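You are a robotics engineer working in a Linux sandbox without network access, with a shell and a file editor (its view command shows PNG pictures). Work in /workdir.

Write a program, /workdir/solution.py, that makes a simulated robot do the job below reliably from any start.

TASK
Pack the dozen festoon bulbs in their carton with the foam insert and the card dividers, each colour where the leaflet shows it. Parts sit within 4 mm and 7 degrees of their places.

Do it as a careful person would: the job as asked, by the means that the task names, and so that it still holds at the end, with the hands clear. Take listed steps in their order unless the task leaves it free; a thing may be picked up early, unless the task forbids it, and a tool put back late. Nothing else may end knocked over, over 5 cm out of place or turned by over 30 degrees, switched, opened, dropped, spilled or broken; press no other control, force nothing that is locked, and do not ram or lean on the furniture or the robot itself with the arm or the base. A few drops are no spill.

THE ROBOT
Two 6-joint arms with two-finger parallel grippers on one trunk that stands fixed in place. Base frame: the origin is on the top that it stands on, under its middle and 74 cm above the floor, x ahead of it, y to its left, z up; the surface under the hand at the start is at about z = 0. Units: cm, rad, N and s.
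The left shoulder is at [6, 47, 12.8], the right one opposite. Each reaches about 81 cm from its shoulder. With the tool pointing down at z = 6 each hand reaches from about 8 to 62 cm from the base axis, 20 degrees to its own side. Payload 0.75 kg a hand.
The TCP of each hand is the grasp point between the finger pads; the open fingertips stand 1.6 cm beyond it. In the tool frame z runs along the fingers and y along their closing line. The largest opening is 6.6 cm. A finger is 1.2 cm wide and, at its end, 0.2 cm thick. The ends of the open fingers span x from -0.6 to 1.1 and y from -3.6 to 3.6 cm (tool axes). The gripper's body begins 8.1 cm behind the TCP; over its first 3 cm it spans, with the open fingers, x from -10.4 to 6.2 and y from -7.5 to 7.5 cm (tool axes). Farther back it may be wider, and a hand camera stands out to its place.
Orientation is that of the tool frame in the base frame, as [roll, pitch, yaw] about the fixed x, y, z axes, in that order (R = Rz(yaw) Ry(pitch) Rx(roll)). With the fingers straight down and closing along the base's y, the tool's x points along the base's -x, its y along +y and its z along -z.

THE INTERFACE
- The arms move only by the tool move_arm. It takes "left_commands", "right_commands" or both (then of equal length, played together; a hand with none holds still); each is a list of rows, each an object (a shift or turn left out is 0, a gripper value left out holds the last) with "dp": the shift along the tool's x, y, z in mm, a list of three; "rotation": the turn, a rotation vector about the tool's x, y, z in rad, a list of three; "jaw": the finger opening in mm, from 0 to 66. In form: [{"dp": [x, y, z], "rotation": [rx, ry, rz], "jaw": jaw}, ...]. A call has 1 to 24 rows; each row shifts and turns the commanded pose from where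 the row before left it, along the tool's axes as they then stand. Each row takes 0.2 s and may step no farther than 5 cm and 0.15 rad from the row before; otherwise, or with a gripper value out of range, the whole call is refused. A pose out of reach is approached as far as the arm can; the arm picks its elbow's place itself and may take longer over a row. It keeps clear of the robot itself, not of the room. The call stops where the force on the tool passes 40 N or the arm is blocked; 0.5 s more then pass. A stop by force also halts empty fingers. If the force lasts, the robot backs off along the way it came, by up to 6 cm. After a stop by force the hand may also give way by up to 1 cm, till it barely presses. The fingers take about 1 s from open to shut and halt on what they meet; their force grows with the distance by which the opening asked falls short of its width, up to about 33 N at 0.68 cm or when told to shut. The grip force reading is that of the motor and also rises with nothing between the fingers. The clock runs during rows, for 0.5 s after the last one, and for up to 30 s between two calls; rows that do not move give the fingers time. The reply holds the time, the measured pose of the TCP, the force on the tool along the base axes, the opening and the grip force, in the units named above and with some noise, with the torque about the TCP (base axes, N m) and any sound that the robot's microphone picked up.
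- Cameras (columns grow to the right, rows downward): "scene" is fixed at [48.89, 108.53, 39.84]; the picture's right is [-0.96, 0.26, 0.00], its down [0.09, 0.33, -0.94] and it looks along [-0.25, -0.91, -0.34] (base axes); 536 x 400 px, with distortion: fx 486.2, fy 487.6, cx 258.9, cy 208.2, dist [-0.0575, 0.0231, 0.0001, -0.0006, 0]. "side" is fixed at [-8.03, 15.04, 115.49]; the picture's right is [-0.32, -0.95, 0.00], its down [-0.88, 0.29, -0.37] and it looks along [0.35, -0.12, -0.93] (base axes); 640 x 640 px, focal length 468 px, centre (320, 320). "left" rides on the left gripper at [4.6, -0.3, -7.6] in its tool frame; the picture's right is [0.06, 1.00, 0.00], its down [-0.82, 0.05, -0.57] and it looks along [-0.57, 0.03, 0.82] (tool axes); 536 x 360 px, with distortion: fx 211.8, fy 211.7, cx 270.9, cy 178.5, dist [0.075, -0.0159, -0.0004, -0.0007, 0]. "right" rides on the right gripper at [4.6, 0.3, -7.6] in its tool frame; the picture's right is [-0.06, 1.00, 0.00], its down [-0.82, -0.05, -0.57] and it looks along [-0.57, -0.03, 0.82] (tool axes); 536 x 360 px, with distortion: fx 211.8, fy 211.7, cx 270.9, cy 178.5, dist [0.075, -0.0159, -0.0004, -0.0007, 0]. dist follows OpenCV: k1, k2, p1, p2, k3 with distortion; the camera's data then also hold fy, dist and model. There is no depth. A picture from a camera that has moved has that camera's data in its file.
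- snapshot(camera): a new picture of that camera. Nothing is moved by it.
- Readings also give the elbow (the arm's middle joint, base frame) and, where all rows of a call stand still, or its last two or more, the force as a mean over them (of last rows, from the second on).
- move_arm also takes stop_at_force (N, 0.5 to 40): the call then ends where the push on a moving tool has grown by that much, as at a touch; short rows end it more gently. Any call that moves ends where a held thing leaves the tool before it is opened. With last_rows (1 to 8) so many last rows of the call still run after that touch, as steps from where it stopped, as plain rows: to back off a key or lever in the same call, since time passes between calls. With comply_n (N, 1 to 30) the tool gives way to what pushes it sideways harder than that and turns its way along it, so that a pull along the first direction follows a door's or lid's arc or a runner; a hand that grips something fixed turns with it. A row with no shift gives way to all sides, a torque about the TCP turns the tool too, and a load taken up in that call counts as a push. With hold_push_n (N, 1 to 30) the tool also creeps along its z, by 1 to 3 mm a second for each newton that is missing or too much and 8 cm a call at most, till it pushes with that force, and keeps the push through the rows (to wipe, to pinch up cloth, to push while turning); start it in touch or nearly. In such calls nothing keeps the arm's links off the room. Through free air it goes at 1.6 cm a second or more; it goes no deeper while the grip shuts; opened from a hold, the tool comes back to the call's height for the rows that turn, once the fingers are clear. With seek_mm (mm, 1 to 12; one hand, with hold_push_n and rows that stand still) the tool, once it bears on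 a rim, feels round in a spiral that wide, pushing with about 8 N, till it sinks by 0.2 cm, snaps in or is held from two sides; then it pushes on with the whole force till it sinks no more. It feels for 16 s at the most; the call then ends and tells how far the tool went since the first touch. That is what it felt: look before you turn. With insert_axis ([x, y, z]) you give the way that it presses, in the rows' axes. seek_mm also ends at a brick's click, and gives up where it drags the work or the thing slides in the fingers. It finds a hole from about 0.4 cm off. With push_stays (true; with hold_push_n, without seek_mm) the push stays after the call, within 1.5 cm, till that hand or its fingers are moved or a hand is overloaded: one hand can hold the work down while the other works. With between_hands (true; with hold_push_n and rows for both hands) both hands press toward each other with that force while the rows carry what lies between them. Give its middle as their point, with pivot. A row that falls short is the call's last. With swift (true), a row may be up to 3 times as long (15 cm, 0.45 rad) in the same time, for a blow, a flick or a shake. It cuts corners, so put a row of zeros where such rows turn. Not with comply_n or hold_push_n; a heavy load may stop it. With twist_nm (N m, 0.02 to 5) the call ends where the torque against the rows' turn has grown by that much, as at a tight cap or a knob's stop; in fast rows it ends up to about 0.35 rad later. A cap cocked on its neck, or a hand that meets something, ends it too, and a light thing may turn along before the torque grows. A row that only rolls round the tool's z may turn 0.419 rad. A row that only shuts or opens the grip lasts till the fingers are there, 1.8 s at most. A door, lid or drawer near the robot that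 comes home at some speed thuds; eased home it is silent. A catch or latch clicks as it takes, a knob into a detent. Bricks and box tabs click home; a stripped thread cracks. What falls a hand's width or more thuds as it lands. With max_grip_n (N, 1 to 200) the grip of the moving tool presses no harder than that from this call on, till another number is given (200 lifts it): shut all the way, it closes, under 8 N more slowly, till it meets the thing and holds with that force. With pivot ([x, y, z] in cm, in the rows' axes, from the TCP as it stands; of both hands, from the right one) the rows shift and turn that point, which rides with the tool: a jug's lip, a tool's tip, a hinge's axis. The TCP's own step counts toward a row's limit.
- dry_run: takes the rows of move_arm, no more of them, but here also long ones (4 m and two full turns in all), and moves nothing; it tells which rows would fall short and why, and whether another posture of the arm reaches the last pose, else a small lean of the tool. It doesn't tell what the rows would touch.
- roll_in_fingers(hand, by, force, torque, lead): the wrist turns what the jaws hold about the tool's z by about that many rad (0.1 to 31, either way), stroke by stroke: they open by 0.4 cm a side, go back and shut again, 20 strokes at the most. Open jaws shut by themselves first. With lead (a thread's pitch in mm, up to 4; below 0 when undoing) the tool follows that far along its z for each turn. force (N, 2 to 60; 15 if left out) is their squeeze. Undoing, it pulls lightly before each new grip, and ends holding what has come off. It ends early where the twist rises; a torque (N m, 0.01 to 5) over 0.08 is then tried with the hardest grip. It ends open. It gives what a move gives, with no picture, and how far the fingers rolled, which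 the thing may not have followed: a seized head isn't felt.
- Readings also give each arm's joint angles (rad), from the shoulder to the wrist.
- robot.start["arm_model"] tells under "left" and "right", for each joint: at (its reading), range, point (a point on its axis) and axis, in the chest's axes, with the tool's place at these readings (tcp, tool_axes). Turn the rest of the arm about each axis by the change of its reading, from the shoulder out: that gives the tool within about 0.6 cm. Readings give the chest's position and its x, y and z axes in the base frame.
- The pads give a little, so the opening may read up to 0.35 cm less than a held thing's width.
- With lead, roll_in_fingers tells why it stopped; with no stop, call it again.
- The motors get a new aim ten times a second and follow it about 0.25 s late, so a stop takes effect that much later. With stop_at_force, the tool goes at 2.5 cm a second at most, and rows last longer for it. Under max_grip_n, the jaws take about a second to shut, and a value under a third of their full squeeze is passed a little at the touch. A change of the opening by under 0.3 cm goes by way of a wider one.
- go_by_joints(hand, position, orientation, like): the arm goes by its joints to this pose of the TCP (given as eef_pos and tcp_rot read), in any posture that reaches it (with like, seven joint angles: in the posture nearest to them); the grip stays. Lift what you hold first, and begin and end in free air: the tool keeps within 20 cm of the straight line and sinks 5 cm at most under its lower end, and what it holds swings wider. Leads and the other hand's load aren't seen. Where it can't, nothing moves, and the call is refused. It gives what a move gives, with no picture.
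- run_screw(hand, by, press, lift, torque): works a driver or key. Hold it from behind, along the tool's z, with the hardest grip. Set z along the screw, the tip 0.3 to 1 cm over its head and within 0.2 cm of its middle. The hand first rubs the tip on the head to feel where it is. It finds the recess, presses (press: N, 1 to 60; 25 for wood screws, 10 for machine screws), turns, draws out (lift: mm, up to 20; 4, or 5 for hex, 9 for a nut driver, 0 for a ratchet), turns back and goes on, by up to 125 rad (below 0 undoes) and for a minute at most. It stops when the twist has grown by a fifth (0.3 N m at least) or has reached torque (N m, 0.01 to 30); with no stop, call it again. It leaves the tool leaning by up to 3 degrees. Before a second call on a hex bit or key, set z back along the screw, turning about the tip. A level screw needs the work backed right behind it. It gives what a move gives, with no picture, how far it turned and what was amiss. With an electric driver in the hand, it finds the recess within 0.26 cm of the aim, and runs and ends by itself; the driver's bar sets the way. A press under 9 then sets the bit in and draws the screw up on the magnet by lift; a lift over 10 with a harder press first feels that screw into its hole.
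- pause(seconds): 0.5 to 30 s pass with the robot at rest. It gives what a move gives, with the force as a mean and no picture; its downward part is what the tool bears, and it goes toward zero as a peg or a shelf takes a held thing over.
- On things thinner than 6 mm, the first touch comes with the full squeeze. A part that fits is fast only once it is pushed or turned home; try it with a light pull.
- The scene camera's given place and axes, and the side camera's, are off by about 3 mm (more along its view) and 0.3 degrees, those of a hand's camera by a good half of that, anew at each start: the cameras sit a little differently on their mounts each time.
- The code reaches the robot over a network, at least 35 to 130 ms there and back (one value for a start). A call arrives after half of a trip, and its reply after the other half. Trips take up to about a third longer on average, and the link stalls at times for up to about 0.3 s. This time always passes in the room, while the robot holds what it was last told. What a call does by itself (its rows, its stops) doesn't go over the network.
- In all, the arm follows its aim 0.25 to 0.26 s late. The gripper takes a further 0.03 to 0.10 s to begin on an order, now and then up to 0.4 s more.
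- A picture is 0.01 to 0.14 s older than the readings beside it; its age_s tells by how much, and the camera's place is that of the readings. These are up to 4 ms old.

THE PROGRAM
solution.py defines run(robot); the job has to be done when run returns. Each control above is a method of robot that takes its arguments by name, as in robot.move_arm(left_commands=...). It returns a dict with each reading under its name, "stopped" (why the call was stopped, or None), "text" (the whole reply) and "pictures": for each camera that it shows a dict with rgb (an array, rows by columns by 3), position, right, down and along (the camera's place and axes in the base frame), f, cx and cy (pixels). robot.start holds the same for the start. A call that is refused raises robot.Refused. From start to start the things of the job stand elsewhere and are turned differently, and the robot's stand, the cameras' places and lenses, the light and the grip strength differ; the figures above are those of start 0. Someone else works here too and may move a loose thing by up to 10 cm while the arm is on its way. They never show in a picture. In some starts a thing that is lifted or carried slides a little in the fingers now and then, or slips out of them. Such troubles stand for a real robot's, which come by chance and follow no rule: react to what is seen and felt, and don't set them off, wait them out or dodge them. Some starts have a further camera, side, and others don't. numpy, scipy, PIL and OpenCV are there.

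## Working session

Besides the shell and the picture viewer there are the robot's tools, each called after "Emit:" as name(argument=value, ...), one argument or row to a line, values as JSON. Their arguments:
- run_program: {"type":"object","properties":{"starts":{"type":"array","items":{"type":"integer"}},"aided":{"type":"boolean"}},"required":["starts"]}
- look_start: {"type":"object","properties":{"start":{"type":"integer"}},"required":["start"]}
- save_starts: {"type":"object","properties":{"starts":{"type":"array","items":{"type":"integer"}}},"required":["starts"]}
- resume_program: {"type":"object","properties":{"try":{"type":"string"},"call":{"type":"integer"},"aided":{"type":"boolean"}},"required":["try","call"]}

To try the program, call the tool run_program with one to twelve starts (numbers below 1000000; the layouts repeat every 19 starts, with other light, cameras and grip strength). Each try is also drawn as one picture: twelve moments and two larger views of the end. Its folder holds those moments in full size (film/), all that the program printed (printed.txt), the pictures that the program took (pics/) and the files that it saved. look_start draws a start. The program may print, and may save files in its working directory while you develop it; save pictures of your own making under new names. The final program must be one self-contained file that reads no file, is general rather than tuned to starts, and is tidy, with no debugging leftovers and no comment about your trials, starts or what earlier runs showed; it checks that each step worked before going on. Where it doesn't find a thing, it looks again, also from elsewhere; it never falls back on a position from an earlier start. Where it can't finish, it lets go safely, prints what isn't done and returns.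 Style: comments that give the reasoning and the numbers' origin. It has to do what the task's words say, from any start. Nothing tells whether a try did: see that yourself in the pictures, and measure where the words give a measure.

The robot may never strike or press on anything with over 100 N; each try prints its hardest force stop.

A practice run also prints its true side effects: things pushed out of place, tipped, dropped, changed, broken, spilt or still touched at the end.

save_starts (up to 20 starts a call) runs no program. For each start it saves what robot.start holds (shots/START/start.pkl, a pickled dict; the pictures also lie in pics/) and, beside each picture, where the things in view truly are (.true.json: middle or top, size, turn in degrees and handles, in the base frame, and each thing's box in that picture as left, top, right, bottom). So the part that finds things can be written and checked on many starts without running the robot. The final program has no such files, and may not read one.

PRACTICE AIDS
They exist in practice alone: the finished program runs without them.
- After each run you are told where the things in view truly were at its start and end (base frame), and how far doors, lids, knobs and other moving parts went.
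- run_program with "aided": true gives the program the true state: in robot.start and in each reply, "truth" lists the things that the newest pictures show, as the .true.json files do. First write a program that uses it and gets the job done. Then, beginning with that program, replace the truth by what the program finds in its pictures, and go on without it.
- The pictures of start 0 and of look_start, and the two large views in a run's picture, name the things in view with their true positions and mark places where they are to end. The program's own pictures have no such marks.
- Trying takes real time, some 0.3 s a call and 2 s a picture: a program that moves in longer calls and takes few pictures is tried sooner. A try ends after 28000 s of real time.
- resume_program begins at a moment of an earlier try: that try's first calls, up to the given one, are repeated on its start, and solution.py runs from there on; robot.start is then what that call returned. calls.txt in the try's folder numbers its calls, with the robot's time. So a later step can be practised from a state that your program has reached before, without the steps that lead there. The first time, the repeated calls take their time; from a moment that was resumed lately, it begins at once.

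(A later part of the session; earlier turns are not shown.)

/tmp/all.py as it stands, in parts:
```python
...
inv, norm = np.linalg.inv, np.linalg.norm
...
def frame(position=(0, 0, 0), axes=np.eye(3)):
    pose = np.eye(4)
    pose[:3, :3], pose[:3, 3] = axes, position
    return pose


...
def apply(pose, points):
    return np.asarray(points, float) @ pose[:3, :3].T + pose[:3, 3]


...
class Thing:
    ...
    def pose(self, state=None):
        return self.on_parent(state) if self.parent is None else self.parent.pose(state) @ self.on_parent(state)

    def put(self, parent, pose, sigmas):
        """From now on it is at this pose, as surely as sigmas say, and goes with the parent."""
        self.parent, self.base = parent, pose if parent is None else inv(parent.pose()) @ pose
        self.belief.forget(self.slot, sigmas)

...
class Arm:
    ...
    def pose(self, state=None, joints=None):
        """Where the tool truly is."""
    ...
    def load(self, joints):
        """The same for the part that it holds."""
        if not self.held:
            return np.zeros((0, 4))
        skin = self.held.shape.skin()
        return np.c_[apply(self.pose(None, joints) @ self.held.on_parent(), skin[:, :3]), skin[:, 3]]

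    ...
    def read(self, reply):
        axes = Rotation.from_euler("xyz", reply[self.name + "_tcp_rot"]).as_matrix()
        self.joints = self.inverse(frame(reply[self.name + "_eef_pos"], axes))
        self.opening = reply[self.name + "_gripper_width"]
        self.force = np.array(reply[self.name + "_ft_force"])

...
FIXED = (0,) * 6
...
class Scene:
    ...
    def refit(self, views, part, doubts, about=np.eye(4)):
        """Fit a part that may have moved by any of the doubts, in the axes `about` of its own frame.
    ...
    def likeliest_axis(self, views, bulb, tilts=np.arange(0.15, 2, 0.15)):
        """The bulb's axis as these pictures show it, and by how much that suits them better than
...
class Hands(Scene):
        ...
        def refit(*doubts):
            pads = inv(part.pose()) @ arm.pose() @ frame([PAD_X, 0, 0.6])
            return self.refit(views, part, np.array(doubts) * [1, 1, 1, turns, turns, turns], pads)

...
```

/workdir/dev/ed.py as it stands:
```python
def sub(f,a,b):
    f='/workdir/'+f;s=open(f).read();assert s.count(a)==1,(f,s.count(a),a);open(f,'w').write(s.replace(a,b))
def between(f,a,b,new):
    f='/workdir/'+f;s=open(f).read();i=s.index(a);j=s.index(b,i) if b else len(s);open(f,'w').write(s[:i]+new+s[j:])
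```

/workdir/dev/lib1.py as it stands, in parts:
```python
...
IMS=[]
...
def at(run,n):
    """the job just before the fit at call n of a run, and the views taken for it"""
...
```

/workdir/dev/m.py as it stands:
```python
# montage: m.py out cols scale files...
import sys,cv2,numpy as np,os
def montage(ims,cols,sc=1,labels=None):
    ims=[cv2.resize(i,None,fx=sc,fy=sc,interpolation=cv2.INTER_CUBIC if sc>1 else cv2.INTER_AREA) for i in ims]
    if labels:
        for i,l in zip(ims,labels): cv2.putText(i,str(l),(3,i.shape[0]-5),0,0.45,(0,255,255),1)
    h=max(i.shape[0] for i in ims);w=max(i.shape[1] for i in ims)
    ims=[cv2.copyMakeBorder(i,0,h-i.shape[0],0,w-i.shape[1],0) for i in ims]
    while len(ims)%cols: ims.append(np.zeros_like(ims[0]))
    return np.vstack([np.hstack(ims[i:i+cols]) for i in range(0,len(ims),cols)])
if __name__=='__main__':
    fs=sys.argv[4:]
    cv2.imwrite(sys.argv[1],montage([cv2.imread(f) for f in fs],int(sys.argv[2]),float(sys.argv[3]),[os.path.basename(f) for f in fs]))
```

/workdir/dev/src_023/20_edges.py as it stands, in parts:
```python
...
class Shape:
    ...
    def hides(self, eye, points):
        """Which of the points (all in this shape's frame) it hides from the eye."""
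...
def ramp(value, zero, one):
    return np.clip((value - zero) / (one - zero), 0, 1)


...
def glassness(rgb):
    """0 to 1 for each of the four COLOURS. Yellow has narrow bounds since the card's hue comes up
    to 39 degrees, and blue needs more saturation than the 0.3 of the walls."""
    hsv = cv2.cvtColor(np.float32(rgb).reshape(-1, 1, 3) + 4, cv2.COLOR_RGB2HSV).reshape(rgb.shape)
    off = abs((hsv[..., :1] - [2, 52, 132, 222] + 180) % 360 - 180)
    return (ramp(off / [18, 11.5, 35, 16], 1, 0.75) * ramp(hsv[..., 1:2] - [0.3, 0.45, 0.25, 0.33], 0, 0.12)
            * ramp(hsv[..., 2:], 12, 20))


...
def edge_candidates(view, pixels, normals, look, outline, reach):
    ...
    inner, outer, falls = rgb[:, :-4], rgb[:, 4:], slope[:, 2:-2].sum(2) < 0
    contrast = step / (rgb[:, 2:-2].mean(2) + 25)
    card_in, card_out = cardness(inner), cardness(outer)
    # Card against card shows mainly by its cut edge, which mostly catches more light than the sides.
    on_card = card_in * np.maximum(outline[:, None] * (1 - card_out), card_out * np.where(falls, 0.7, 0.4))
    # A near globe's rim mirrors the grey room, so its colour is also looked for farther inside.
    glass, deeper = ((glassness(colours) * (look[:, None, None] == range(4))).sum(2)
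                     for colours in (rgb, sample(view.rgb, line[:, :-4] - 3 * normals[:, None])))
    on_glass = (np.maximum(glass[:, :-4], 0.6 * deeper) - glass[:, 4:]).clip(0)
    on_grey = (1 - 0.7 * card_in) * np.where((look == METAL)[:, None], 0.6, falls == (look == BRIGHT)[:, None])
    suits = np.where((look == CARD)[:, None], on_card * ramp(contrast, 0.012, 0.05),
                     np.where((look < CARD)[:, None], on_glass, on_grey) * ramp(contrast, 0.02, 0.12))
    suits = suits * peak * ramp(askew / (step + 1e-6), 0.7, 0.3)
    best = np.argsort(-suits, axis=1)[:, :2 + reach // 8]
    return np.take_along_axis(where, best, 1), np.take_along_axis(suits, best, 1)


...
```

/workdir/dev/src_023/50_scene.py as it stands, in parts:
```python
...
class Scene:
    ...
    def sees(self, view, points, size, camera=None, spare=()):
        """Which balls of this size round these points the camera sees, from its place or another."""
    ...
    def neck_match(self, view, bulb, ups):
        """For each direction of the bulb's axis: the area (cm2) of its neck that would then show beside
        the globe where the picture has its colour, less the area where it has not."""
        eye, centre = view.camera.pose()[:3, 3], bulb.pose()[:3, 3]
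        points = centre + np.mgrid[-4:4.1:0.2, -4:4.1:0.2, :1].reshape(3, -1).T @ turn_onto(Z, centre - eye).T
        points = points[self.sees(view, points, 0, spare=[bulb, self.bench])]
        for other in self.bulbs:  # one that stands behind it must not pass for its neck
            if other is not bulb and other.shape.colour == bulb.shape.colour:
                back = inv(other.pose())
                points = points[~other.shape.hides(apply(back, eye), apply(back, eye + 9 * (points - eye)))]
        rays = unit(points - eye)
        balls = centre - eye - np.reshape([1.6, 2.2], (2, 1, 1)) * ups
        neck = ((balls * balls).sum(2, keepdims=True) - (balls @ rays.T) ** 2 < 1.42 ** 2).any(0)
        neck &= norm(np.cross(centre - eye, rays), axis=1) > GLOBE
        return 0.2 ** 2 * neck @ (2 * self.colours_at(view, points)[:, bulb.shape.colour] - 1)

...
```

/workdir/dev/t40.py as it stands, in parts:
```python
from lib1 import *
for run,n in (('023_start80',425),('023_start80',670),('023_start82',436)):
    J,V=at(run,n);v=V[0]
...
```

View /tmp/a.png

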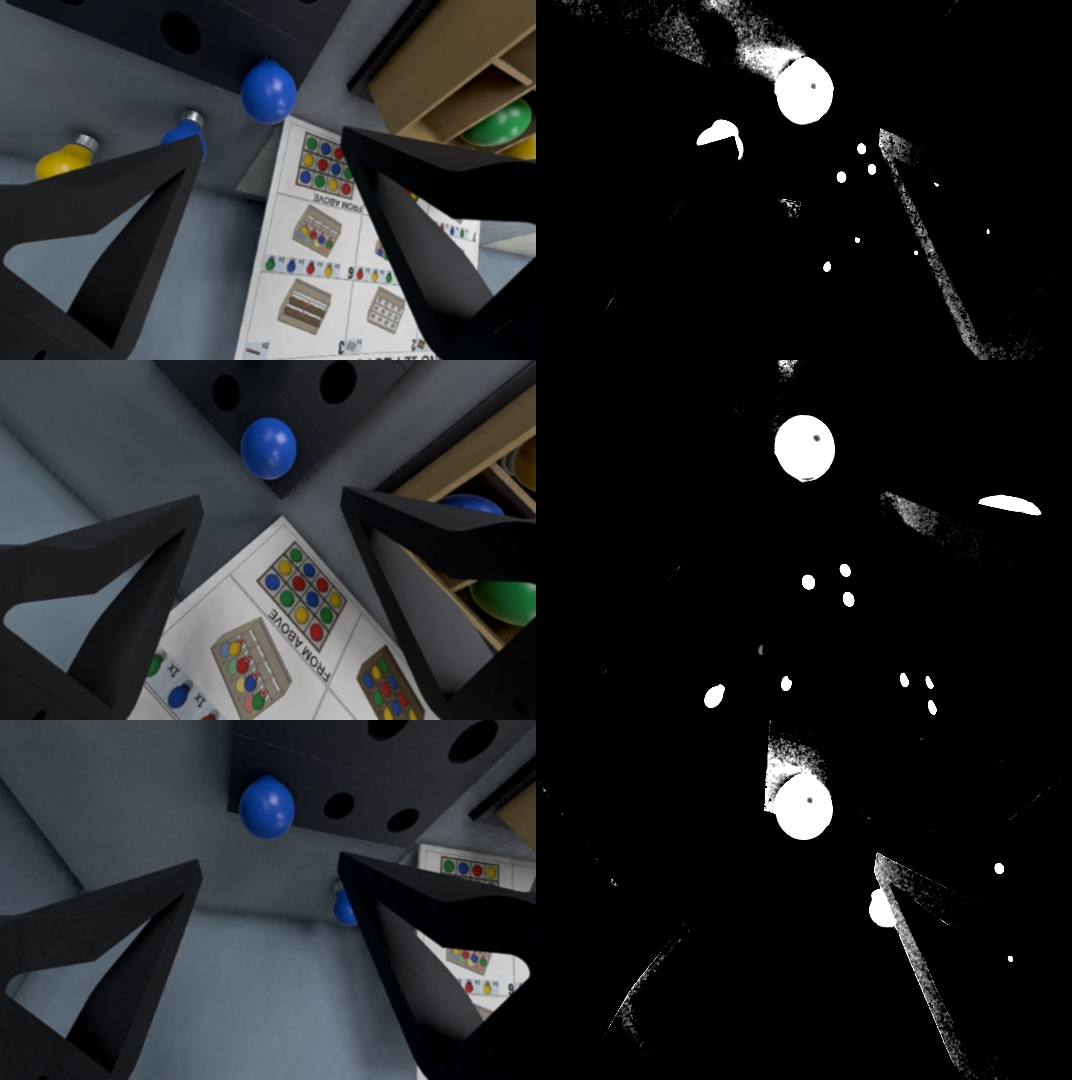

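```bash
cd /workdir/dev; cat > t41.py <<'E'
from lib1 import *
out={}
for run in sys.argv[2:]:
    ns=sorted(int(f.split('st')[-1][:-2]) for f in glob.glob(f'/workdir/runs/{run}/st*.z') if 'start.' not in f.split('/')[-1])
    for n in [n for n in ns if n>280][::3]+({'023_start80':[425,670],'023_start82':[436]}.get(run,[])):
        J,V=at(run,n)
        V=[v for v in V if v.camera.name=='right']
        if not V: continue
        v=V[0];m,c=J.belief.mean.copy(),J.belief.cov.copy()
        B=sorted(J.bulbs,key=lambda b:norm(b.pose()[:3,3]-v.camera.pose()[:3,3]))[:2]
        for k,b in enumerate(B):
            J.belief.mean,J.belief.cov=m.copy(),c.copy()
            if b.parent is J.bench and b.pose()[2,3]>4.5: b.put(J.bench,frame(b.pose()[:3,3]),FIXED)
            s=J.refit([v],b,[[.15]*3+[0]*3])
            out[run,n,k]=(b.shape.colour,b.parent.name,s,b.pose()[:3,3],J.likeliest_axis([v],b)[1])
pickle.dump(out,open(sys.argv[1],'wb'))
E
export OMP_NUM_THREADS=1
(python3 t41.py /tmp/old1.pkl 023_start80 023_start82 023_start77 & python3 t41.py /tmp/old2.pkl 023_start85 023_start91 023_start94 ; wait)
cd ..; python3 - <<'E'
exec(open('dev/ed.py').read())
f='src/20_edges.py'
sub(f,'''    to 39 degrees, and blue needs more saturation than the 0.3 of the walls."""''','''    to 39 degrees. Blue needs more saturation than the 0.3 of the walls, and more strength than the
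    12 levels by which it prevails on the shaded tray."""''')
sub(f,'''            * ramp(hsv[..., 2:], 12, 20))''','''            * ramp(hsv[..., 1:2] * hsv[..., 2:] - [6, 6, 6, 11], 0, 8))''')
sub(f,'''    on_glass = (np.maximum(glass[:, :-4], 0.6 * deeper) - glass[:, 4:]).clip(0)''','''    beyond = glass[:, 4:] * ramp(np.ptp(outer, axis=2) / (np.ptp(inner, axis=2) + 1), 0.25, 0.5)  # less is only blur
    on_glass = (np.maximum(glass[:, :-4], 0.6 * deeper) - beyond).clip(0)''')
E
cd dev; (python3 t41.py /tmp/new1.pkl 023_start80 023_start82 023_start77 & python3 t41.py /tmp/new2.pkl 023_start85 023_start91 023_start94 ; wait)
cat > t42.py <<'E'
import pickle,numpy as np
L=lambda p:{**pickle.load(open(f'/tmp/{p}1.pkl','rb')),**pickle.load(open(f'/tmp/{p}2.pkl','rb'))}
o,n=L('old'),L('new')
for c in range(4):
  for par in ('bench','right','carton'):
    K=[k for k in o if o[k][0]==c and o[k][1]==par and max(o[k][2],n[k][2])>0]
    a=np.array([[o[k][2],n[k][2],np.linalg.norm(o[k][3]-n[k][3]),o[k][4],n[k][4]] for k in K])
    print(c,par,len(K),'share mean',a[:,:2].mean(0).round(2),'low',(a[:,:2]<.42).sum(0),'shift',np.percentile(a[:,2],[50,95,100]).round(3),'gain>2',(a[:,3:]>2).sum(0),a[:,3:].max(0).round(1))
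for k in o:
    if k[1] in (425,670,436): print(k,o[k][:3],o[k][4],n[k][2],n[k][4])
E
python3 t42.py
```

```text
Traceback (most recent call last):
  File "/workdir/dev/t41.py", line 15, in <module>
    out[run,n,k]=(b.shape.colour,b.parent.name,s,b.pose()[:3,3],J.likeliest_axis([v],b)[1])
                                                                ~~~~~~~~~~~~~~~~^^^^^^^
  File "/tmp/all.py", line 1193, in likeliest_axis
    match = sum(self.neck_match(view, bulb, ups) for view in views)
  File "/tmp/all.py", line 1193, in <genexpr>
    match = sum(self.neck_match(view, bulb, ups) for view in views)
                ~~~~~~~~~~~~~~~^^^^^^^^^^^^^^^^^
  File "/tmp/all.py", line 1187, in neck_match
    return 0.2 ** 2 * neck @ (2 * self.colours_at(view, points)[:, bulb.shape.colour] - 1)
                                  ~~~~~~~~~~~~~~~^^^^^^^^^^^^^^
  File "/tmp/all.py", line 1152, in colours_at
    return glassness(sample(view.rgb, pixels)) * view.shows(pixels)[..., None]
           ~~~~~~~~~^^^^^^^^^^^^^^^^^^^^^^^^^^
  File "/tmp/all.py", line 229, in glassness
    hsv = cv2.cvtColor(np.float32(rgb).reshape(-1, 1, 3) + 4, cv2.COLOR_RGB2HSV).reshape(rgb.shape)
          ~~~~~~~~~~~~^^^^^^^^^^^^^^^^^^^^^^^^^^^^^^^^^^^^^^^^^^^^^^^^^^^^^^^^^^
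cv2.error: OpenCV(4.12.0) /io/opencv/modules/imgproc/src/color.cpp:199: error: (-215:Assertion failed) !_src.empty() in function 'cvtColor'

Traceback (most recent call last):
  File "/workdir/dev/t41.py", line 15, in <module>
    out[run,n,k]=(b.shape.colour,b.parent.name,s,b.pose()[:3,3],J.likeliest_axis([v],b)[1])
                                                                ~~~~~~~~~~~~~~~~^^^^^^^
  File "/tmp/all.py", line 1193, in likeliest_axis
    match = sum(self.neck_match(view, bulb, ups) for view in views)
  File "/tmp/all.py", line 1193, in <genexpr>
    match = sum(self.neck_match(view, bulb, ups) for view in views)
                ~~~~~~~~~~~~~~~^^^^^^^^^^^^^^^^^
  File "/tmp/all.py", line 1187, in neck_match
    return 0.2 ** 2 * neck @ (2 * self.colours_at(view, points)[:, bulb.shape.colour] - 1)
                                  ~~~~~~~~~~~~~~~^^^^^^^^^^^^^^
  File "/tmp/all.py", line 1152, in colours_at
    return glassness(sample(view.rgb, pixels)) * view.shows(pixels)[..., None]
           ~~~~~~~~~^^^^^^^^^^^^^^^^^^^^^^^^^^
  File "/tmp/all.py", line 229, in glassness
    hsv = cv2.cvtColor(np.float32(rgb).reshape(-1, 1, 3) + 4, cv2.COLOR_RGB2HSV).reshape(rgb.shape)
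          ~~~~~~~~~~~~^^^^^^^^^^^^^^^^^^^^^^^^^^^^^^^^^^^^^^^^^^^^^^^^^^^^^^^^^^
cv2.error: OpenCV(4.12.0) /io/opencv/modules/imgproc/src/color.cpp:199: error: (-215:Assertion failed) !_src.empty() in function 'cvtColor'

Traceback (most recent call last):
  File "/workdir/dev/t41.py", line 15, in <module>
    out[run,n,k]=(b.shape.colour,b.parent.name,s,b.pose()[:3,3],J.likeliest_axis([v],b)[1])
                                                                ~~~~~~~~~~~~~~~~^^^^^^^
  File "/tmp/all.py", line 1195, in likeliest_axis
    match = sum(self.neck_match(view, bulb, ups) for view in views)
  File "/tmp/all.py", line 1195, in <genexpr>
    match = sum(self.neck_match(view, bulb, ups) for view in views)
                ~~~~~~~~~~~~~~~^^^^^^^^^^^^^^^^^
  File "/tmp/all.py", line 1189, in neck_match
    return 0.2 ** 2 * neck @ (2 * self.colours_at(view, points)[:, bulb.shape.colour] - 1)
                                  ~~~~~~~~~~~~~~~^^^^^^^^^^^^^^
  File "/tmp/all.py", line 1154, in colours_at
    return glassness(sample(view.rgb, pixels)) * view.shows(pixels)[..., None]
           ~~~~~~~~~^^^^^^^^^^^^^^^^^^^^^^^^^^
  File "/tmp/all.py", line 230, in glassness
    hsv = cv2.cvtColor(np.float32(rgb).reshape(-1, 1, 3) + 4, cv2.COLOR_RGB2HSV).reshape(rgb.shape)
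          ~~~~~~~~~~~~^^^^^^^^^^^^^^^^^^^^^^^^^^^^^^^^^^^^^^^^^^^^^^^^^^^^^^^^^^
cv2.error: OpenCV(4.12.0) /io/opencv/modules/imgproc/src/color.cpp:199: error: (-215:Assertion failed) !_src.empty() in function 'cvtColor'

Traceback (most recent call last):
  File "/workdir/dev/t41.py", line 15, in <module>
    out[run,n,k]=(b.shape.colour,b.parent.name,s,b.pose()[:3,3],J.likeliest_axis([v],b)[1])
                                                                ~~~~~~~~~~~~~~~~^^^^^^^
  File "/tmp/all.py", line 1195, in likeliest_axis
    match = sum(self.neck_match(view, bulb, ups) for view in views)
  File "/tmp/all.py", line 1195, in <genexpr>
    match = sum(self.neck_match(view, bulb, ups) for view in views)
                ~~~~~~~~~~~~~~~^^^^^^^^^^^^^^^^^
  File "/tmp/all.py", line 1189, in neck_match
    return 0.2 ** 2 * neck @ (2 * self.colours_at(view, points)[:, bulb.shape.colour] - 1)
                                  ~~~~~~~~~~~~~~~^^^^^^^^^^^^^^
  File "/tmp/all.py", line 1154, in colours_at
    return glassness(sample(view.rgb, pixels)) * view.shows(pixels)[..., None]
           ~~~~~~~~~^^^^^^^^^^^^^^^^^^^^^^^^^^
  File "/tmp/all.py", line 230, in glassness
    hsv = cv2.cvtColor(np.float32(rgb).reshape(-1, 1, 3) + 4, cv2.COLOR_RGB2HSV).reshape(rgb.shape)
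          ~~~~~~~~~~~~^^^^^^^^^^^^^^^^^^^^^^^^^^^^^^^^^^^^^^^^^^^^^^^^^^^^^^^^^^
cv2.error: OpenCV(4.12.0) /io/opencv/modules/imgproc/src/color.cpp:199: error: (-215:Assertion failed) !_src.empty() in function 'cvtColor'

Traceback (most recent call last):
  File "/workdir/dev/t42.py", line 3, in <module>
    o,n=L('old'),L('new')
        ~^^^^^^^
  File "/workdir/dev/t42.py", line 2, in <lambda>
    L=lambda p:{**pickle.load(open(f'/tmp/{p}1.pkl','rb')),**pickle.load(open(f'/tmp/{p}2.pkl','rb'))}
                              ~~~~^^^^^^^^^^^^^^^^^^^^^^^
FileNotFoundError: [Errno 2] No such file or directory: '/tmp/old1.pkl'
```

```bash
cd /workdir; python3 - <<'E'
exec(open('dev/ed.py').read())
f='src/50_scene.py'
sub(f,'''        points = points[self.sees(view, points, 0, spare=[bulb, self.bench])]
''','''        clear = self.sees(view, points, 0, spare=[bulb, self.bench])
''')
sub(f,'''                points = points[~other.shape.hides(apply(back, eye), apply(back, eye + 9 * (points - eye)))]''','''                clear &= ~other.shape.hides(apply(back, eye), apply(back, eye + 9 * (points - eye)))''')
sub(f,'''        neck &= norm(np.cross(centre - eye, rays), axis=1) > GLOBE''','''        neck &= clear & (norm(np.cross(centre - eye, rays), axis=1) > GLOBE)''')
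E
export OMP_NUM_THREADS=1
cp src/20_edges.py /tmp/20_new.py; cp dev/src_023/20_edges.py src/20_edges.py; cd dev
(python3 t41.py /tmp/old1.pkl 023_start80 023_start82 023_start77 & python3 t41.py /tmp/old2.pkl 023_start85 023_start91 023_start94 ; wait) 2>&1 | tail -5
cp /tmp/20_new.py ../src/20_edges.py
(python3 t41.py /tmp/new1.pkl 023_start80 023_start82 023_start77 & python3 t41.py /tmp/new2.pkl 023_start85 023_start91 023_start94 ; wait) 2>&1 | tail -5
python3 t42.py
```

```text
0 bench 38 share mean [0.86 0.89] low [1 1] shift [0.    0.015 0.024] gain>2 [0 0] [0.5 0.5]
0 right 24 share mean [0.74 0.78] low [1 1] shift [0.002 0.027 0.027] gain>2 [0 0] [1.8 1.8]
0 carton 14 share mean [0.82 0.94] low [0 0] shift [0.005 0.05  0.056] gain>2 [0 0] [0.5 0.5]
1 bench 27 share mean [0.9 0.9] low [0 0] shift [0.    0.    0.003] gain>2 [0 0] [0.5 0.5]
1 right 29 share mean [0.77 0.77] low [1 1] shift [0.    0.003 0.004] gain>2 [0 0] [1.2 1.2]
1 carton 15 share mean [0.95 0.95] low [0 0] shift [0.    0.001 0.005] gain>2 [0 0] [0.1 0.1]
2 bench 31 share mean [0.9  0.91] low [0 0] shift [0.    0.014 0.147] gain>2 [0 0] [1.4 1.4]
2 right 23 share mean [0.79 0.78] low [0 0] shift [0.002 0.168 0.21 ] gain>2 [0 0] [0.6 0.6]
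2 carton 11 share mean [0.86 0.86] low [0 0] shift [0.    0.001 0.001] gain>2 [0 0] [0. 0.]
3 bench 32 share mean [0.89 0.94] low [0 0] shift [0.001 0.027 0.062] gain>2 [1 0] [2.2 0.5]
3 right 24 share mean [0.77 0.79] low [0 0] shift [0.    0.022 0.027] gain>2 [0 0] [1.7 0.6]
3 carton 17 share mean [0.87 0.87] low [0 0] shift [0.    0.011 0.018] gain>2 [0 0] [0.4 0.3]
('023_start80', 425, 0) (2, 'bench', 0) 0.0 0 0.0
('023_start80', 425, 1) (2, 'bench', 0) 0.0 0 0.0
('023_start80', 670, 0) (3, 'bench', np.float64(0.4864864864864865)) 0.4166549491882325 1.0 0.32000000000000006
('023_start80', 670, 1) (3, 'carton', 0) 0.0 0 0.0
('023_start82', 436, 0) (0, 'bench', 0) 0.0 0 0.0
('023_start82', 436, 1) (3, 'bench', np.float64(0.6551724137931034)) 2.2285089903669855 1.0 0.4700506401062013
```

```bash
cd /workdir/dev; cat >> t42.py <<'E'
for k in o:
    if np.linalg.norm(o[k][3]-n[k][3])>.08: print('BIG',k,o[k][:3],n[k][2],(n[k][3]-o[k][3]).round(2))
E
python3 t42.py | grep BIG; cat ../src/40_arm.py
```

```text
BIG ('023_start77', 355, 1) (2, 'right', np.float64(0.8076923076923077)) 0.5192307692307693 [ 0.06  0.05 -0.2 ]
BIG ('023_start91', 638, 1) (2, 'bench', np.float64(0.717948717948718)) 0.8717948717948718 [ 0.1  -0.04 -0.1 ]
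BIG ('023_start91', 821, 0) (2, 'right', np.float64(0.8961038961038961)) 0.8961038961038961 [-0.11  0.03 -0.15]


# ---------------------------------------------------------------------------
# What is believed about where everything is
# ---------------------------------------------------------------------------


class Trouble(Exception):
    """A step did not work."""


class OutOfReach(Trouble):
    """The arm did not go all the way."""


class Belief:
    """One Gaussian over the errors of all things, cameras and arms, so that every picture
    also calibrates the arm that took it."""

    def __init__(self):
        self.mean, self.cov = np.zeros(0), np.zeros((0, 0))

    def add(self, sigmas):
        slot = slice(len(self.mean), len(self.mean) + len(sigmas))
        self.mean, self.cov = np.pad(self.mean, (0, len(sigmas))), np.pad(self.cov, (0, len(sigmas)))
        self.forget(slot, sigmas)
        return slot

    def forget(self, slot, sigmas, keep=0.0):
        """Let these errors fade towards new ones of the given size."""
        self.mean[slot] *= keep
        self.cov[slot] *= keep
        self.cov[:, slot] *= keep
        self.cov[slot, slot] += np.diag(np.square(sigmas)) * (1 - keep ** 2)

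    def doubt(self, slot, sigmas):
        self.cov[slot, slot] += np.diag(np.square(sigmas))

    def learn(self, miss_at, sigma):
        """Take in that miss_at(state) is zero, give or take sigma."""
        miss = miss_at(self.mean)
        slopes = np.array([miss_at(self.mean + step) - miss for step in 1e-5 * np.eye(len(self.mean))]).T / 1e-5
        gain = self.cov @ slopes.T @ inv(slopes @ self.cov @ slopes.T + np.eye(len(miss)) * sigma ** 2)
        self.mean, self.cov = self.mean - gain @ miss, self.cov - gain @ slopes @ self.cov


class Thing:
    """Something whose pose hangs on that of a parent (a thing, an arm, or None for the room)."""

    def __init__(self, belief, name, shape=None, parent=None, base=np.eye(4), sigmas=(0,) * 6):
        self.belief, self.name, self.shape, self.parent, self.base = belief, name, shape, parent, base
        self.slot, self.known = belief.add(sigmas), (None, None)
        self.met = 0  # how many of its edge points the last fit met

    def on_parent(self, state=None):
        errors = (self.belief.mean if state is None else state)[self.slot]
        if errors.tobytes() != self.known[0]:
            self.known = errors.tobytes(), small_move(errors)
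        return self.base @ self.known[1]

    def pose(self, state=None):
        return self.on_parent(state) if self.parent is None else self.parent.pose(state) @ self.on_parent(state)

    def put(self, parent, pose, sigmas):
        """From now on it is at this pose, as surely as sigmas say, and goes with the parent."""
        self.parent, self.base = parent, pose if parent is None else inv(parent.pose()) @ pose
        self.belief.forget(self.slot, sigmas)

    def hang_on(self, parent):
        """It stays where it is, but goes with this parent from now on."""
        self.parent, self.base = parent, inv(parent.pose()) @ self.parent.pose() @ self.base


# ---------------------------------------------------------------------------
# An arm
# ---------------------------------------------------------------------------


STILL = {"dp": [0, 0, 0]}


def tool_axes(heading, lean=0.0):
    """Fingers down and leant towards the heading, which is also where the hand's camera looks."""
    return rot(Z * heading) @ rot(Y * (np.pi - lean))


def rows_through(poses):
    steps = [six_of(inv(a) @ b) for a, b in zip(poses, poses[1:])]
    return [{"dp": (10 * step[:3]).tolist(), "rotation": step[3:].tolist()} for step in steps]


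class Arm:
    # How far each joint stays behind its aim for gravity and for friction, from moves in both directions.
    SAG = np.array([0, -0.0065, -0.005, 0, 0, 0])
    FRICTION = np.array([0.0015, 0.012, 0.007, 0.002, 0.003, 0.003])
    # How closely a joint that is moved comes to where it should.
    SCATTER = np.array([0.0012, 0.003, 0.003, 0.002, 0.0025, 0.003])
    # What the calibration leaves unexplained; it changes over about a radian of joint travel.
    REST = np.array([0.06, 0.06, 0.06, 0.0025, 0.0025, 0.0025])
    # Balls that fill the upper arm. Its wide end comes close to a wall, so that has 1.2 cm to spare.
    UPPER = np.array([[0, 0, 14, 2.8], [0, 0, 18, 2.8], [0, 0, 22, 2.8], [4, -3, 30, 4.7], [4, 3, 30, 4.7]])

    def __init__(self, robot, name, belief):
        self.robot, self.name, self.belief = robot, name, belief
        model = robot.start["arm_model"][name]
        points = np.array(model["point"]) + robot.start["chest position"]
        self.shoulder = points[1]
        self.upper, self.fore = norm(points[3] - points[1]), norm(points[5] - points[3])
        self.hand = norm(np.array(model["tcp"]) - model["point"][5])
        self.crook = np.arctan2(6, 30)  # the upper arm is 30 cm long, with the elbow 6 cm to its side
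        self.limits = np.delete(model["range"], 2, axis=0)
        # Errors of the readings: the foot's pose, the joints' zeros, their sag under gravity, the rest.
        self.slot = belief.add(np.r_[[1.0] * 3, [0.01] * 3, 0.015, 0.025, 0.025, [0.06] * 3, [0.008] * 4])
        self.rest = belief.add(self.REST)
        self.known = (None, None)
        self.held = self.gripped_at = self.other = None
        self.read(robot.start)
        self.friction = self.FRICTION
        self.aim = self.joints + self.lag(self.joints, np.zeros(6))  # the joints of the commanded pose
        self.home = self.inverse(frame(self.shoulder * [1, 0.85, 0] + [30, 0, 23], tool_axes(0)))
        self.mount = inv(self.forward(self.joints)[0]) @ View(robot.start["pictures"][name]).told
        self.camera = Thing(belief, name, None, self, self.mount, [0.13, 0.13, 0.22] + [0.003] * 3)
        self.fingers = Thing(belief, "fingers", FingerShape(self), self)
        # The fingertips lie only some millimetres from where they are read, however the joints err.
        for azimuth, reach in ((0, 30), (0.5, 45), (1, 30)):
            heading = -np.sign(self.shoulder[1]) * azimuth
            read = frame(self.shoulder + rot(Z * heading) @ X * reach, tool_axes(heading))
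            joints = self.inverse(read)
            belief.learn(lambda state: self.pose(state, joints)[:3, 3] - read[:3, 3], 0.9)

    # Kinematics. The six joints count in the same sense for both arms.

    def forward(self, joints):
        """The tool's pose as it is read, with the elbow, the wrist and the wrist's first two axes."""
        swing = rot(Z * joints[0])
        elbow = self.shoulder + swing @ rot(Y * (joints[1] + self.crook)) @ Z * self.upper
        fore = swing @ rot(Y * (joints[1] + joints[2])) @ rot(Z * joints[3])
        wrist = elbow + fore[:, 2] * self.fore
        axes = fore @ rot(Y * joints[4]) @ rot(Z * joints[5])
        return frame(wrist + axes[:, 2] * self.hand, axes), elbow, wrist, fore

    def inverse(self, read):
        """The joints for a pose as it is read; out of reach they are those of the stretched arm."""
        wrist = read[:3, 3] - read[:3, 2] * self.hand - self.shoulder
        span = np.clip(norm(wrist), 1, self.upper + self.fore - 1e-6)
        azimuth = np.arctan2(wrist[1], wrist[0])
        slope = angle_between(wrist, Z) - np.arccos((self.upper ** 2 + span ** 2 - self.fore ** 2) / (2 * self.upper * span))
        bend = np.arccos((span ** 2 - self.upper ** 2 - self.fore ** 2) / (2 * self.upper * self.fore))
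        rest = (rot(Z * azimuth) @ rot(Y * (slope + bend))).T @ read[:3, :3]
        return np.array([azimuth, slope - self.crook, bend + self.crook, np.arctan2(rest[1, 2], rest[0, 2]),
                         np.arccos(np.clip(rest[2, 2], -1, 1)), np.arctan2(rest[2, 1], -rest[2, 0])])

    def pose(self, state=None, joints=None):
        """Where the tool truly is."""
        state = self.belief.mean if state is None else state
        joints = self.joints if joints is None else joints
        errors, rest = state[self.slot], state[self.rest]
        key = errors.tobytes() + rest.tobytes() + joints.tobytes()
        if key != self.known[0]:
            read, elbow, wrist, fore = self.forward(joints)
            outward, pull = rot(Z * joints[0])[:, 0], np.array([-read[1, 2], read[0, 2], 0])
            load = [(wrist - self.shoulder) @ outward / 40, (wrist - elbow) @ outward / 30,
                    pull @ fore[:, 2], pull @ fore[:, 1]]
            bent = joints + errors[6:12]
            bent[1:5] += errors[12:] * load
            self.known = key, small_move(errors[:6]) @ self.forward(bent)[0] @ small_move(rest)
        return self.known[1]

    def solve(self, pose):
        """The joints that truly bring the tool to this pose."""
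        joints = self.inverse(pose)
        for _ in range(3):
            joints = self.inverse(pose @ inv(self.pose(None, joints)) @ self.forward(joints)[0])
        return joints

    def allows(self, joints, margin=1.0):
        """Inside the limits, and far enough from a straight elbow or wrist to be steered finely.
        Plans keep the whole margin, so that corrections can use part of it."""
        room = np.r_[joints - self.limits[:, 0], self.limits[:, 1] - joints, 1.7 - abs(joints[3])].min()
        return bool(min(room / 0.12, (joints[2] - self.crook) / 0.36, joints[4] / 0.3) > margin)

    def outward(self, point):
        """The way from the shoulder's upright axis to a point."""
        return (point - self.shoulder) * [1, 1, 0]

    def berth(self, pose):
        """How far the hand, with the space between its fingers, stays from that axis."""
        balls = np.r_[hand_balls(OPEN), hand_balls(0)]
        return (norm(self.outward(apply(pose, balls[:, :3])), axis=1) - balls[:, 3]).min()

    def leant(self, pose):
        """The pose, leant about the TCP towards the shoulder as far as it takes to be in reach,
        and moved out of a cone round the arm's own base."""
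        out = self.outward(pose[:3, 3])
        place = pose[:3, 3] + unit(out) * max(min(7 + pose[2, 3] / 2, 16) - norm(out), 0)
        poses = (frame(place, rot(unit(np.cross(out, Z)) * lean) @ pose[:3, :3]) for lean in np.arange(0, 0.8, 0.03))
        return next((pose for pose in poses if self.allows(self.solve(pose), 0.8)), frame(place, pose[:3, :3]))

    def accepts(self, poses):
        """Whether the controller, which keeps the hand up to 4 cm off the robot, lets it go through these poses."""
        first = self.solve(poses[0])
        above = np.r_[first[0], self.home[1:5], first[5]]
        path = [*np.linspace(self.aim, above, 9), *np.linspace(above, first, 9)[1:], *map(self.solve, poses[1:])]
        rows = rows_through([self.forward(joints)[0] for joints in path])
        return "fall short" not in self.robot.dry_run(**{self.name + "_commands": rows})["text"]

    def balls(self, joints, opening=None):
        """Centres and radii of balls that fill the upper arm (the first five), forearm and hand."""
        _, elbow, wrist, _ = self.forward(joints)
        upper = apply(frame(self.shoulder, rot(Z * joints[0]) @ rot(Y * joints[1])), self.UPPER[:, :3])
        hand = hand_balls(round(self.opening if opening is None else opening, 1))
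        return np.c_[np.r_[upper, np.linspace(elbow, wrist, 8), apply(self.pose(None, joints), hand[:, :3])],
                     np.r_[self.UPPER[:, 3], [2.8] * 8, hand[:, 3]]]

    def load(self, joints):
        """The same for the part that it holds."""
        if not self.held:
            return np.zeros((0, 4))
        skin = self.held.shape.skin()
        return np.c_[apply(self.pose(None, joints) @ self.held.on_parent(), skin[:, :3]), skin[:, 3]]

    # Moving

    def read(self, reply):
        axes = Rotation.from_euler("xyz", reply[self.name + "_tcp_rot"]).as_matrix()
        self.joints = self.inverse(frame(reply[self.name + "_eef_pos"], axes))
        self.opening = reply[self.name + "_gripper_width"]
        self.force = np.array(reply[self.name + "_ft_force"])

    def send(self, rows, **options):
        for first in range(0, len(rows), 24):
            before = self.joints
            reply = self.robot.move_arm(**{self.name + "_commands": rows[first:first + 24]}, **options)
            self.read(reply)
            self.other.read(reply)
            self.belief.forget(self.rest, self.REST, np.exp(-norm(self.joints - before)))
            if reply["stopped"]:
                self.aim = self.joints
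                raise Trouble(f"the {self.name} arm was stopped: {reply['stopped']}")
            if "out of reach" in reply["text"]:  # the rest of the rows is dropped
                self.aim = self.joints + self.lag(self.joints, np.sign(self.joints - before))
                raise OutOfReach(f"the {self.name} arm came too close to the robot")

    def lag(self, joints, way):
        """How far the joints stay behind their aims as they turn one way (1) or the other (-1).
        A joint that is to stand (0) is aimed halfway, where friction holds it best."""
        stretch = max(norm((self.forward(joints)[2] - self.shoulder)[:2]) - 20, 0)
        lags = self.SAG + way * self.friction
        lags[1] += (0.00032 * way[1] - 0.00054) * stretch  # the shoulder's grow with its load
        return lags

    def follow(self, path, free=True):
        """Go through these joint positions, each aimed beyond by what friction holds back."""
        rows, before, way = [], self.joints, np.zeros(6)
        for joints in path:
            turning = abs(joints - before) > 0.4 * self.SCATTER
            way = np.where(turning, np.sign(joints - before), way)
            before = np.where(turning, joints, before)
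            aim = joints + self.lag(joints, way)
            step = six_of(inv(self.forward(self.aim)[0]) @ self.forward(aim)[0])
            count = int(max(norm(step[:3]) / 4.8, norm(step[3:]) / 0.145)) + 1  # a row's limits
            rows += rows_through([small_move(step * share) for share in np.linspace(0, 1, count + 1)])
            self.aim = aim
        self.send(rows + [STILL] * (len(rows) > 2))
        # Rows only tell changes, so the commanded pose is not known exactly. In free air, where friction
        # alone reads under 25 N, a miss corrects it; at the shoulder and the elbow also the friction.
        if free and norm(self.force) < 25:
            correction = 0.42 * (path[-1] - self.joints)
            rubbing = correction * way * [0, 0.35, 0.12, 0, 0, 0]
            self.friction = np.clip(self.friction + rubbing, 0, 2 * self.FRICTION)
            self.aim = self.aim - correction + way * rubbing

    def paced(self, joints_at, pace):
        """Samples of a way, joints_at(0 to 1), that start and end gently and step at most `pace` cm
        and 0.1 rad, which leaves room for the friction's share under a row's limit."""
        count = 1
        while True:
            share = np.arange(count + 1) / count
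            path = [joints_at(t) for t in share - 0.1 * np.sin(2 * np.pi * share)]
            poses = [self.forward(joints)[0] for joints in path]
            steps = np.array([six_of(inv(a) @ b) for a, b in zip(poses, poses[1:])])
            over = max(norm(steps[:, :3], axis=1).max() / pace, norm(steps[:, 3:], axis=1).max() / 0.1)
            if over <= 1:
                return path[1:]
            count = int(count * over) + 1

    def swing(self, joints):
        """Go there by the joints."""
        start = self.joints
        self.follow(self.paced(lambda t: start + t * (joints - start), 2.5 if self.held else 3.3))

    def slide(self, pose, pace=1.5, free=True):
        """Go there in a straight line."""
        start = self.pose()
        change = six_of(inv(start) @ pose)
        if not self.allows(self.solve(pose), 0.3):
            raise OutOfReach(f"the {self.name} arm does not reach far enough")
        self.follow(self.paced(lambda t: self.solve(start @ small_move(t * change)), pace), free)

    def miss(self, pose, points):
        """How far these points of the tool's frame are from where they would be at the pose."""
        return apply(pose, points) - apply(self.pose(), points)

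    def nudge(self, pose, points):
        """Make up a small miss of these points with those joints that do more good than harm."""
        def misses(joints):
            now = self.pose(None, joints)
            shifts = (apply(pose, points) - apply(now, points)) * [1, 1, 0.4] / np.sqrt(len(points))
            return np.r_[shifts.ravel(), 4 * six_of(inv(now) @ pose)[3:]]

        miss = misses(self.joints)
        slopes = np.array([miss - misses(self.joints + step) for step in 1e-4 * np.eye(6)]).T / 1e-4
        plans = []
        for used in list(itertools.product((0, 1), repeat=6))[1:]:
            change = np.linalg.lstsq(slopes * used, miss, rcond=None)[0]
            plans.append((norm(miss - slopes @ change) ** 2 + norm(slopes * used * self.SCATTER) ** 2, change))
        self.follow([self.joints + min(plans, key=lambda plan: plan[0])[1]])

    def steer(self, pose, points, tolerance, tries=6):
        """Go there, and correct until the points are within the tolerance (2.5 times that in height)."""
        for _ in range(tries):
            miss = self.miss(pose, points)
            if norm(miss * [1, 1, 0.4], axis=1).max() < tolerance:
                break
            if norm(miss, axis=1).max() > 1.2 or norm(six_of(inv(pose) @ self.pose())[3:]) > 0.05:
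                self.slide(pose)
            else:
                self.nudge(pose, points)

    def jaws(self, opening, force=200):
        self.send([{"jaw": 10 * opening}, STILL, STILL], max_grip_n=force)
        if opening and abs(self.opening - opening) > 0.1:  # the gripper is sometimes late
            self.send([STILL] * 3)
```

```bash
cd /workdir; diff dev/src_023/20_edges.py src/20_edges.py; diff dev/src_023/50_scene.py src/50_scene.py; cd dev; cat > t43.py <<'E'
import lib1
from lib1 import *
for run,n,k in (('023_start77',355,1),('023_start91',821,0)):
    J,V=at(run,n);v=[v for v in V if v.camera.name=='right'][0]
    b=sorted(J.bulbs,key=lambda b:norm(b.pose()[:3,3]-v.camera.pose()[:3,3]))[k]
    lib1.DRAW=2;p=b.pose()[:3,3];s=J.refit([v],b,[[.15]*3+[0]*3]);print(s,b.pose()[:3,3]-p)
    IMS[-1]=np.hstack([IMS[-1][100:620,270:810],cv2.resize(np.repeat(glassness(v.rgb)[...,2:3],3,2)*255,None,fx=2,fy=2).astype('u1')[100:620,270:810]])
cv2.imwrite('/tmp/a.png',np.vstack(IMS))
E
OMP_NUM_THREADS=1 python3 t43.py
```

```text
163c163,164
<     to 39 degrees, and blue needs more saturation than the 0.3 of the walls."""
---
>     to 39 degrees. Blue needs more saturation than the 0.3 of the walls, and more strength than the
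>     12 levels by which it prevails on the shaded tray."""
167c168
<             * ramp(hsv[..., 2:], 12, 20))
---
>             * ramp(hsv[..., 1:2] * hsv[..., 2:] - [6, 6, 6, 11], 0, 8))
218c219,220
<     on_glass = (np.maximum(glass[:, :-4], 0.6 * deeper) - glass[:, 4:]).clip(0)
---
>     beyond = glass[:, 4:] * ramp(np.ptp(outer, axis=2) / (np.ptp(inner, axis=2) + 1), 0.25, 0.5)  # less is only blur
>     on_glass = (np.maximum(glass[:, :-4], 0.6 * deeper) - beyond).clip(0)
245c245
<         points = points[self.sees(view, points, 0, spare=[bulb, self.bench])]
---
>         clear = self.sees(view, points, 0, spare=[bulb, self.bench])
249c249
<                 points = points[~other.shape.hides(apply(back, eye), apply(back, eye + 9 * (points - eye)))]
---
>                 clear &= ~other.shape.hides(apply(back, eye), apply(back, eye + 9 * (points - eye)))
253c253
<         neck &= norm(np.cross(centre - eye, rays), axis=1) > GLOBE
---
>         neck &= clear & (norm(np.cross(centre - eye, rays), axis=1) > GLOBE)
0.5192307692307693 [ 0.081  0.084 -0.169]
0.8961038961038961 [-0.035 -0.009  0.007]
```

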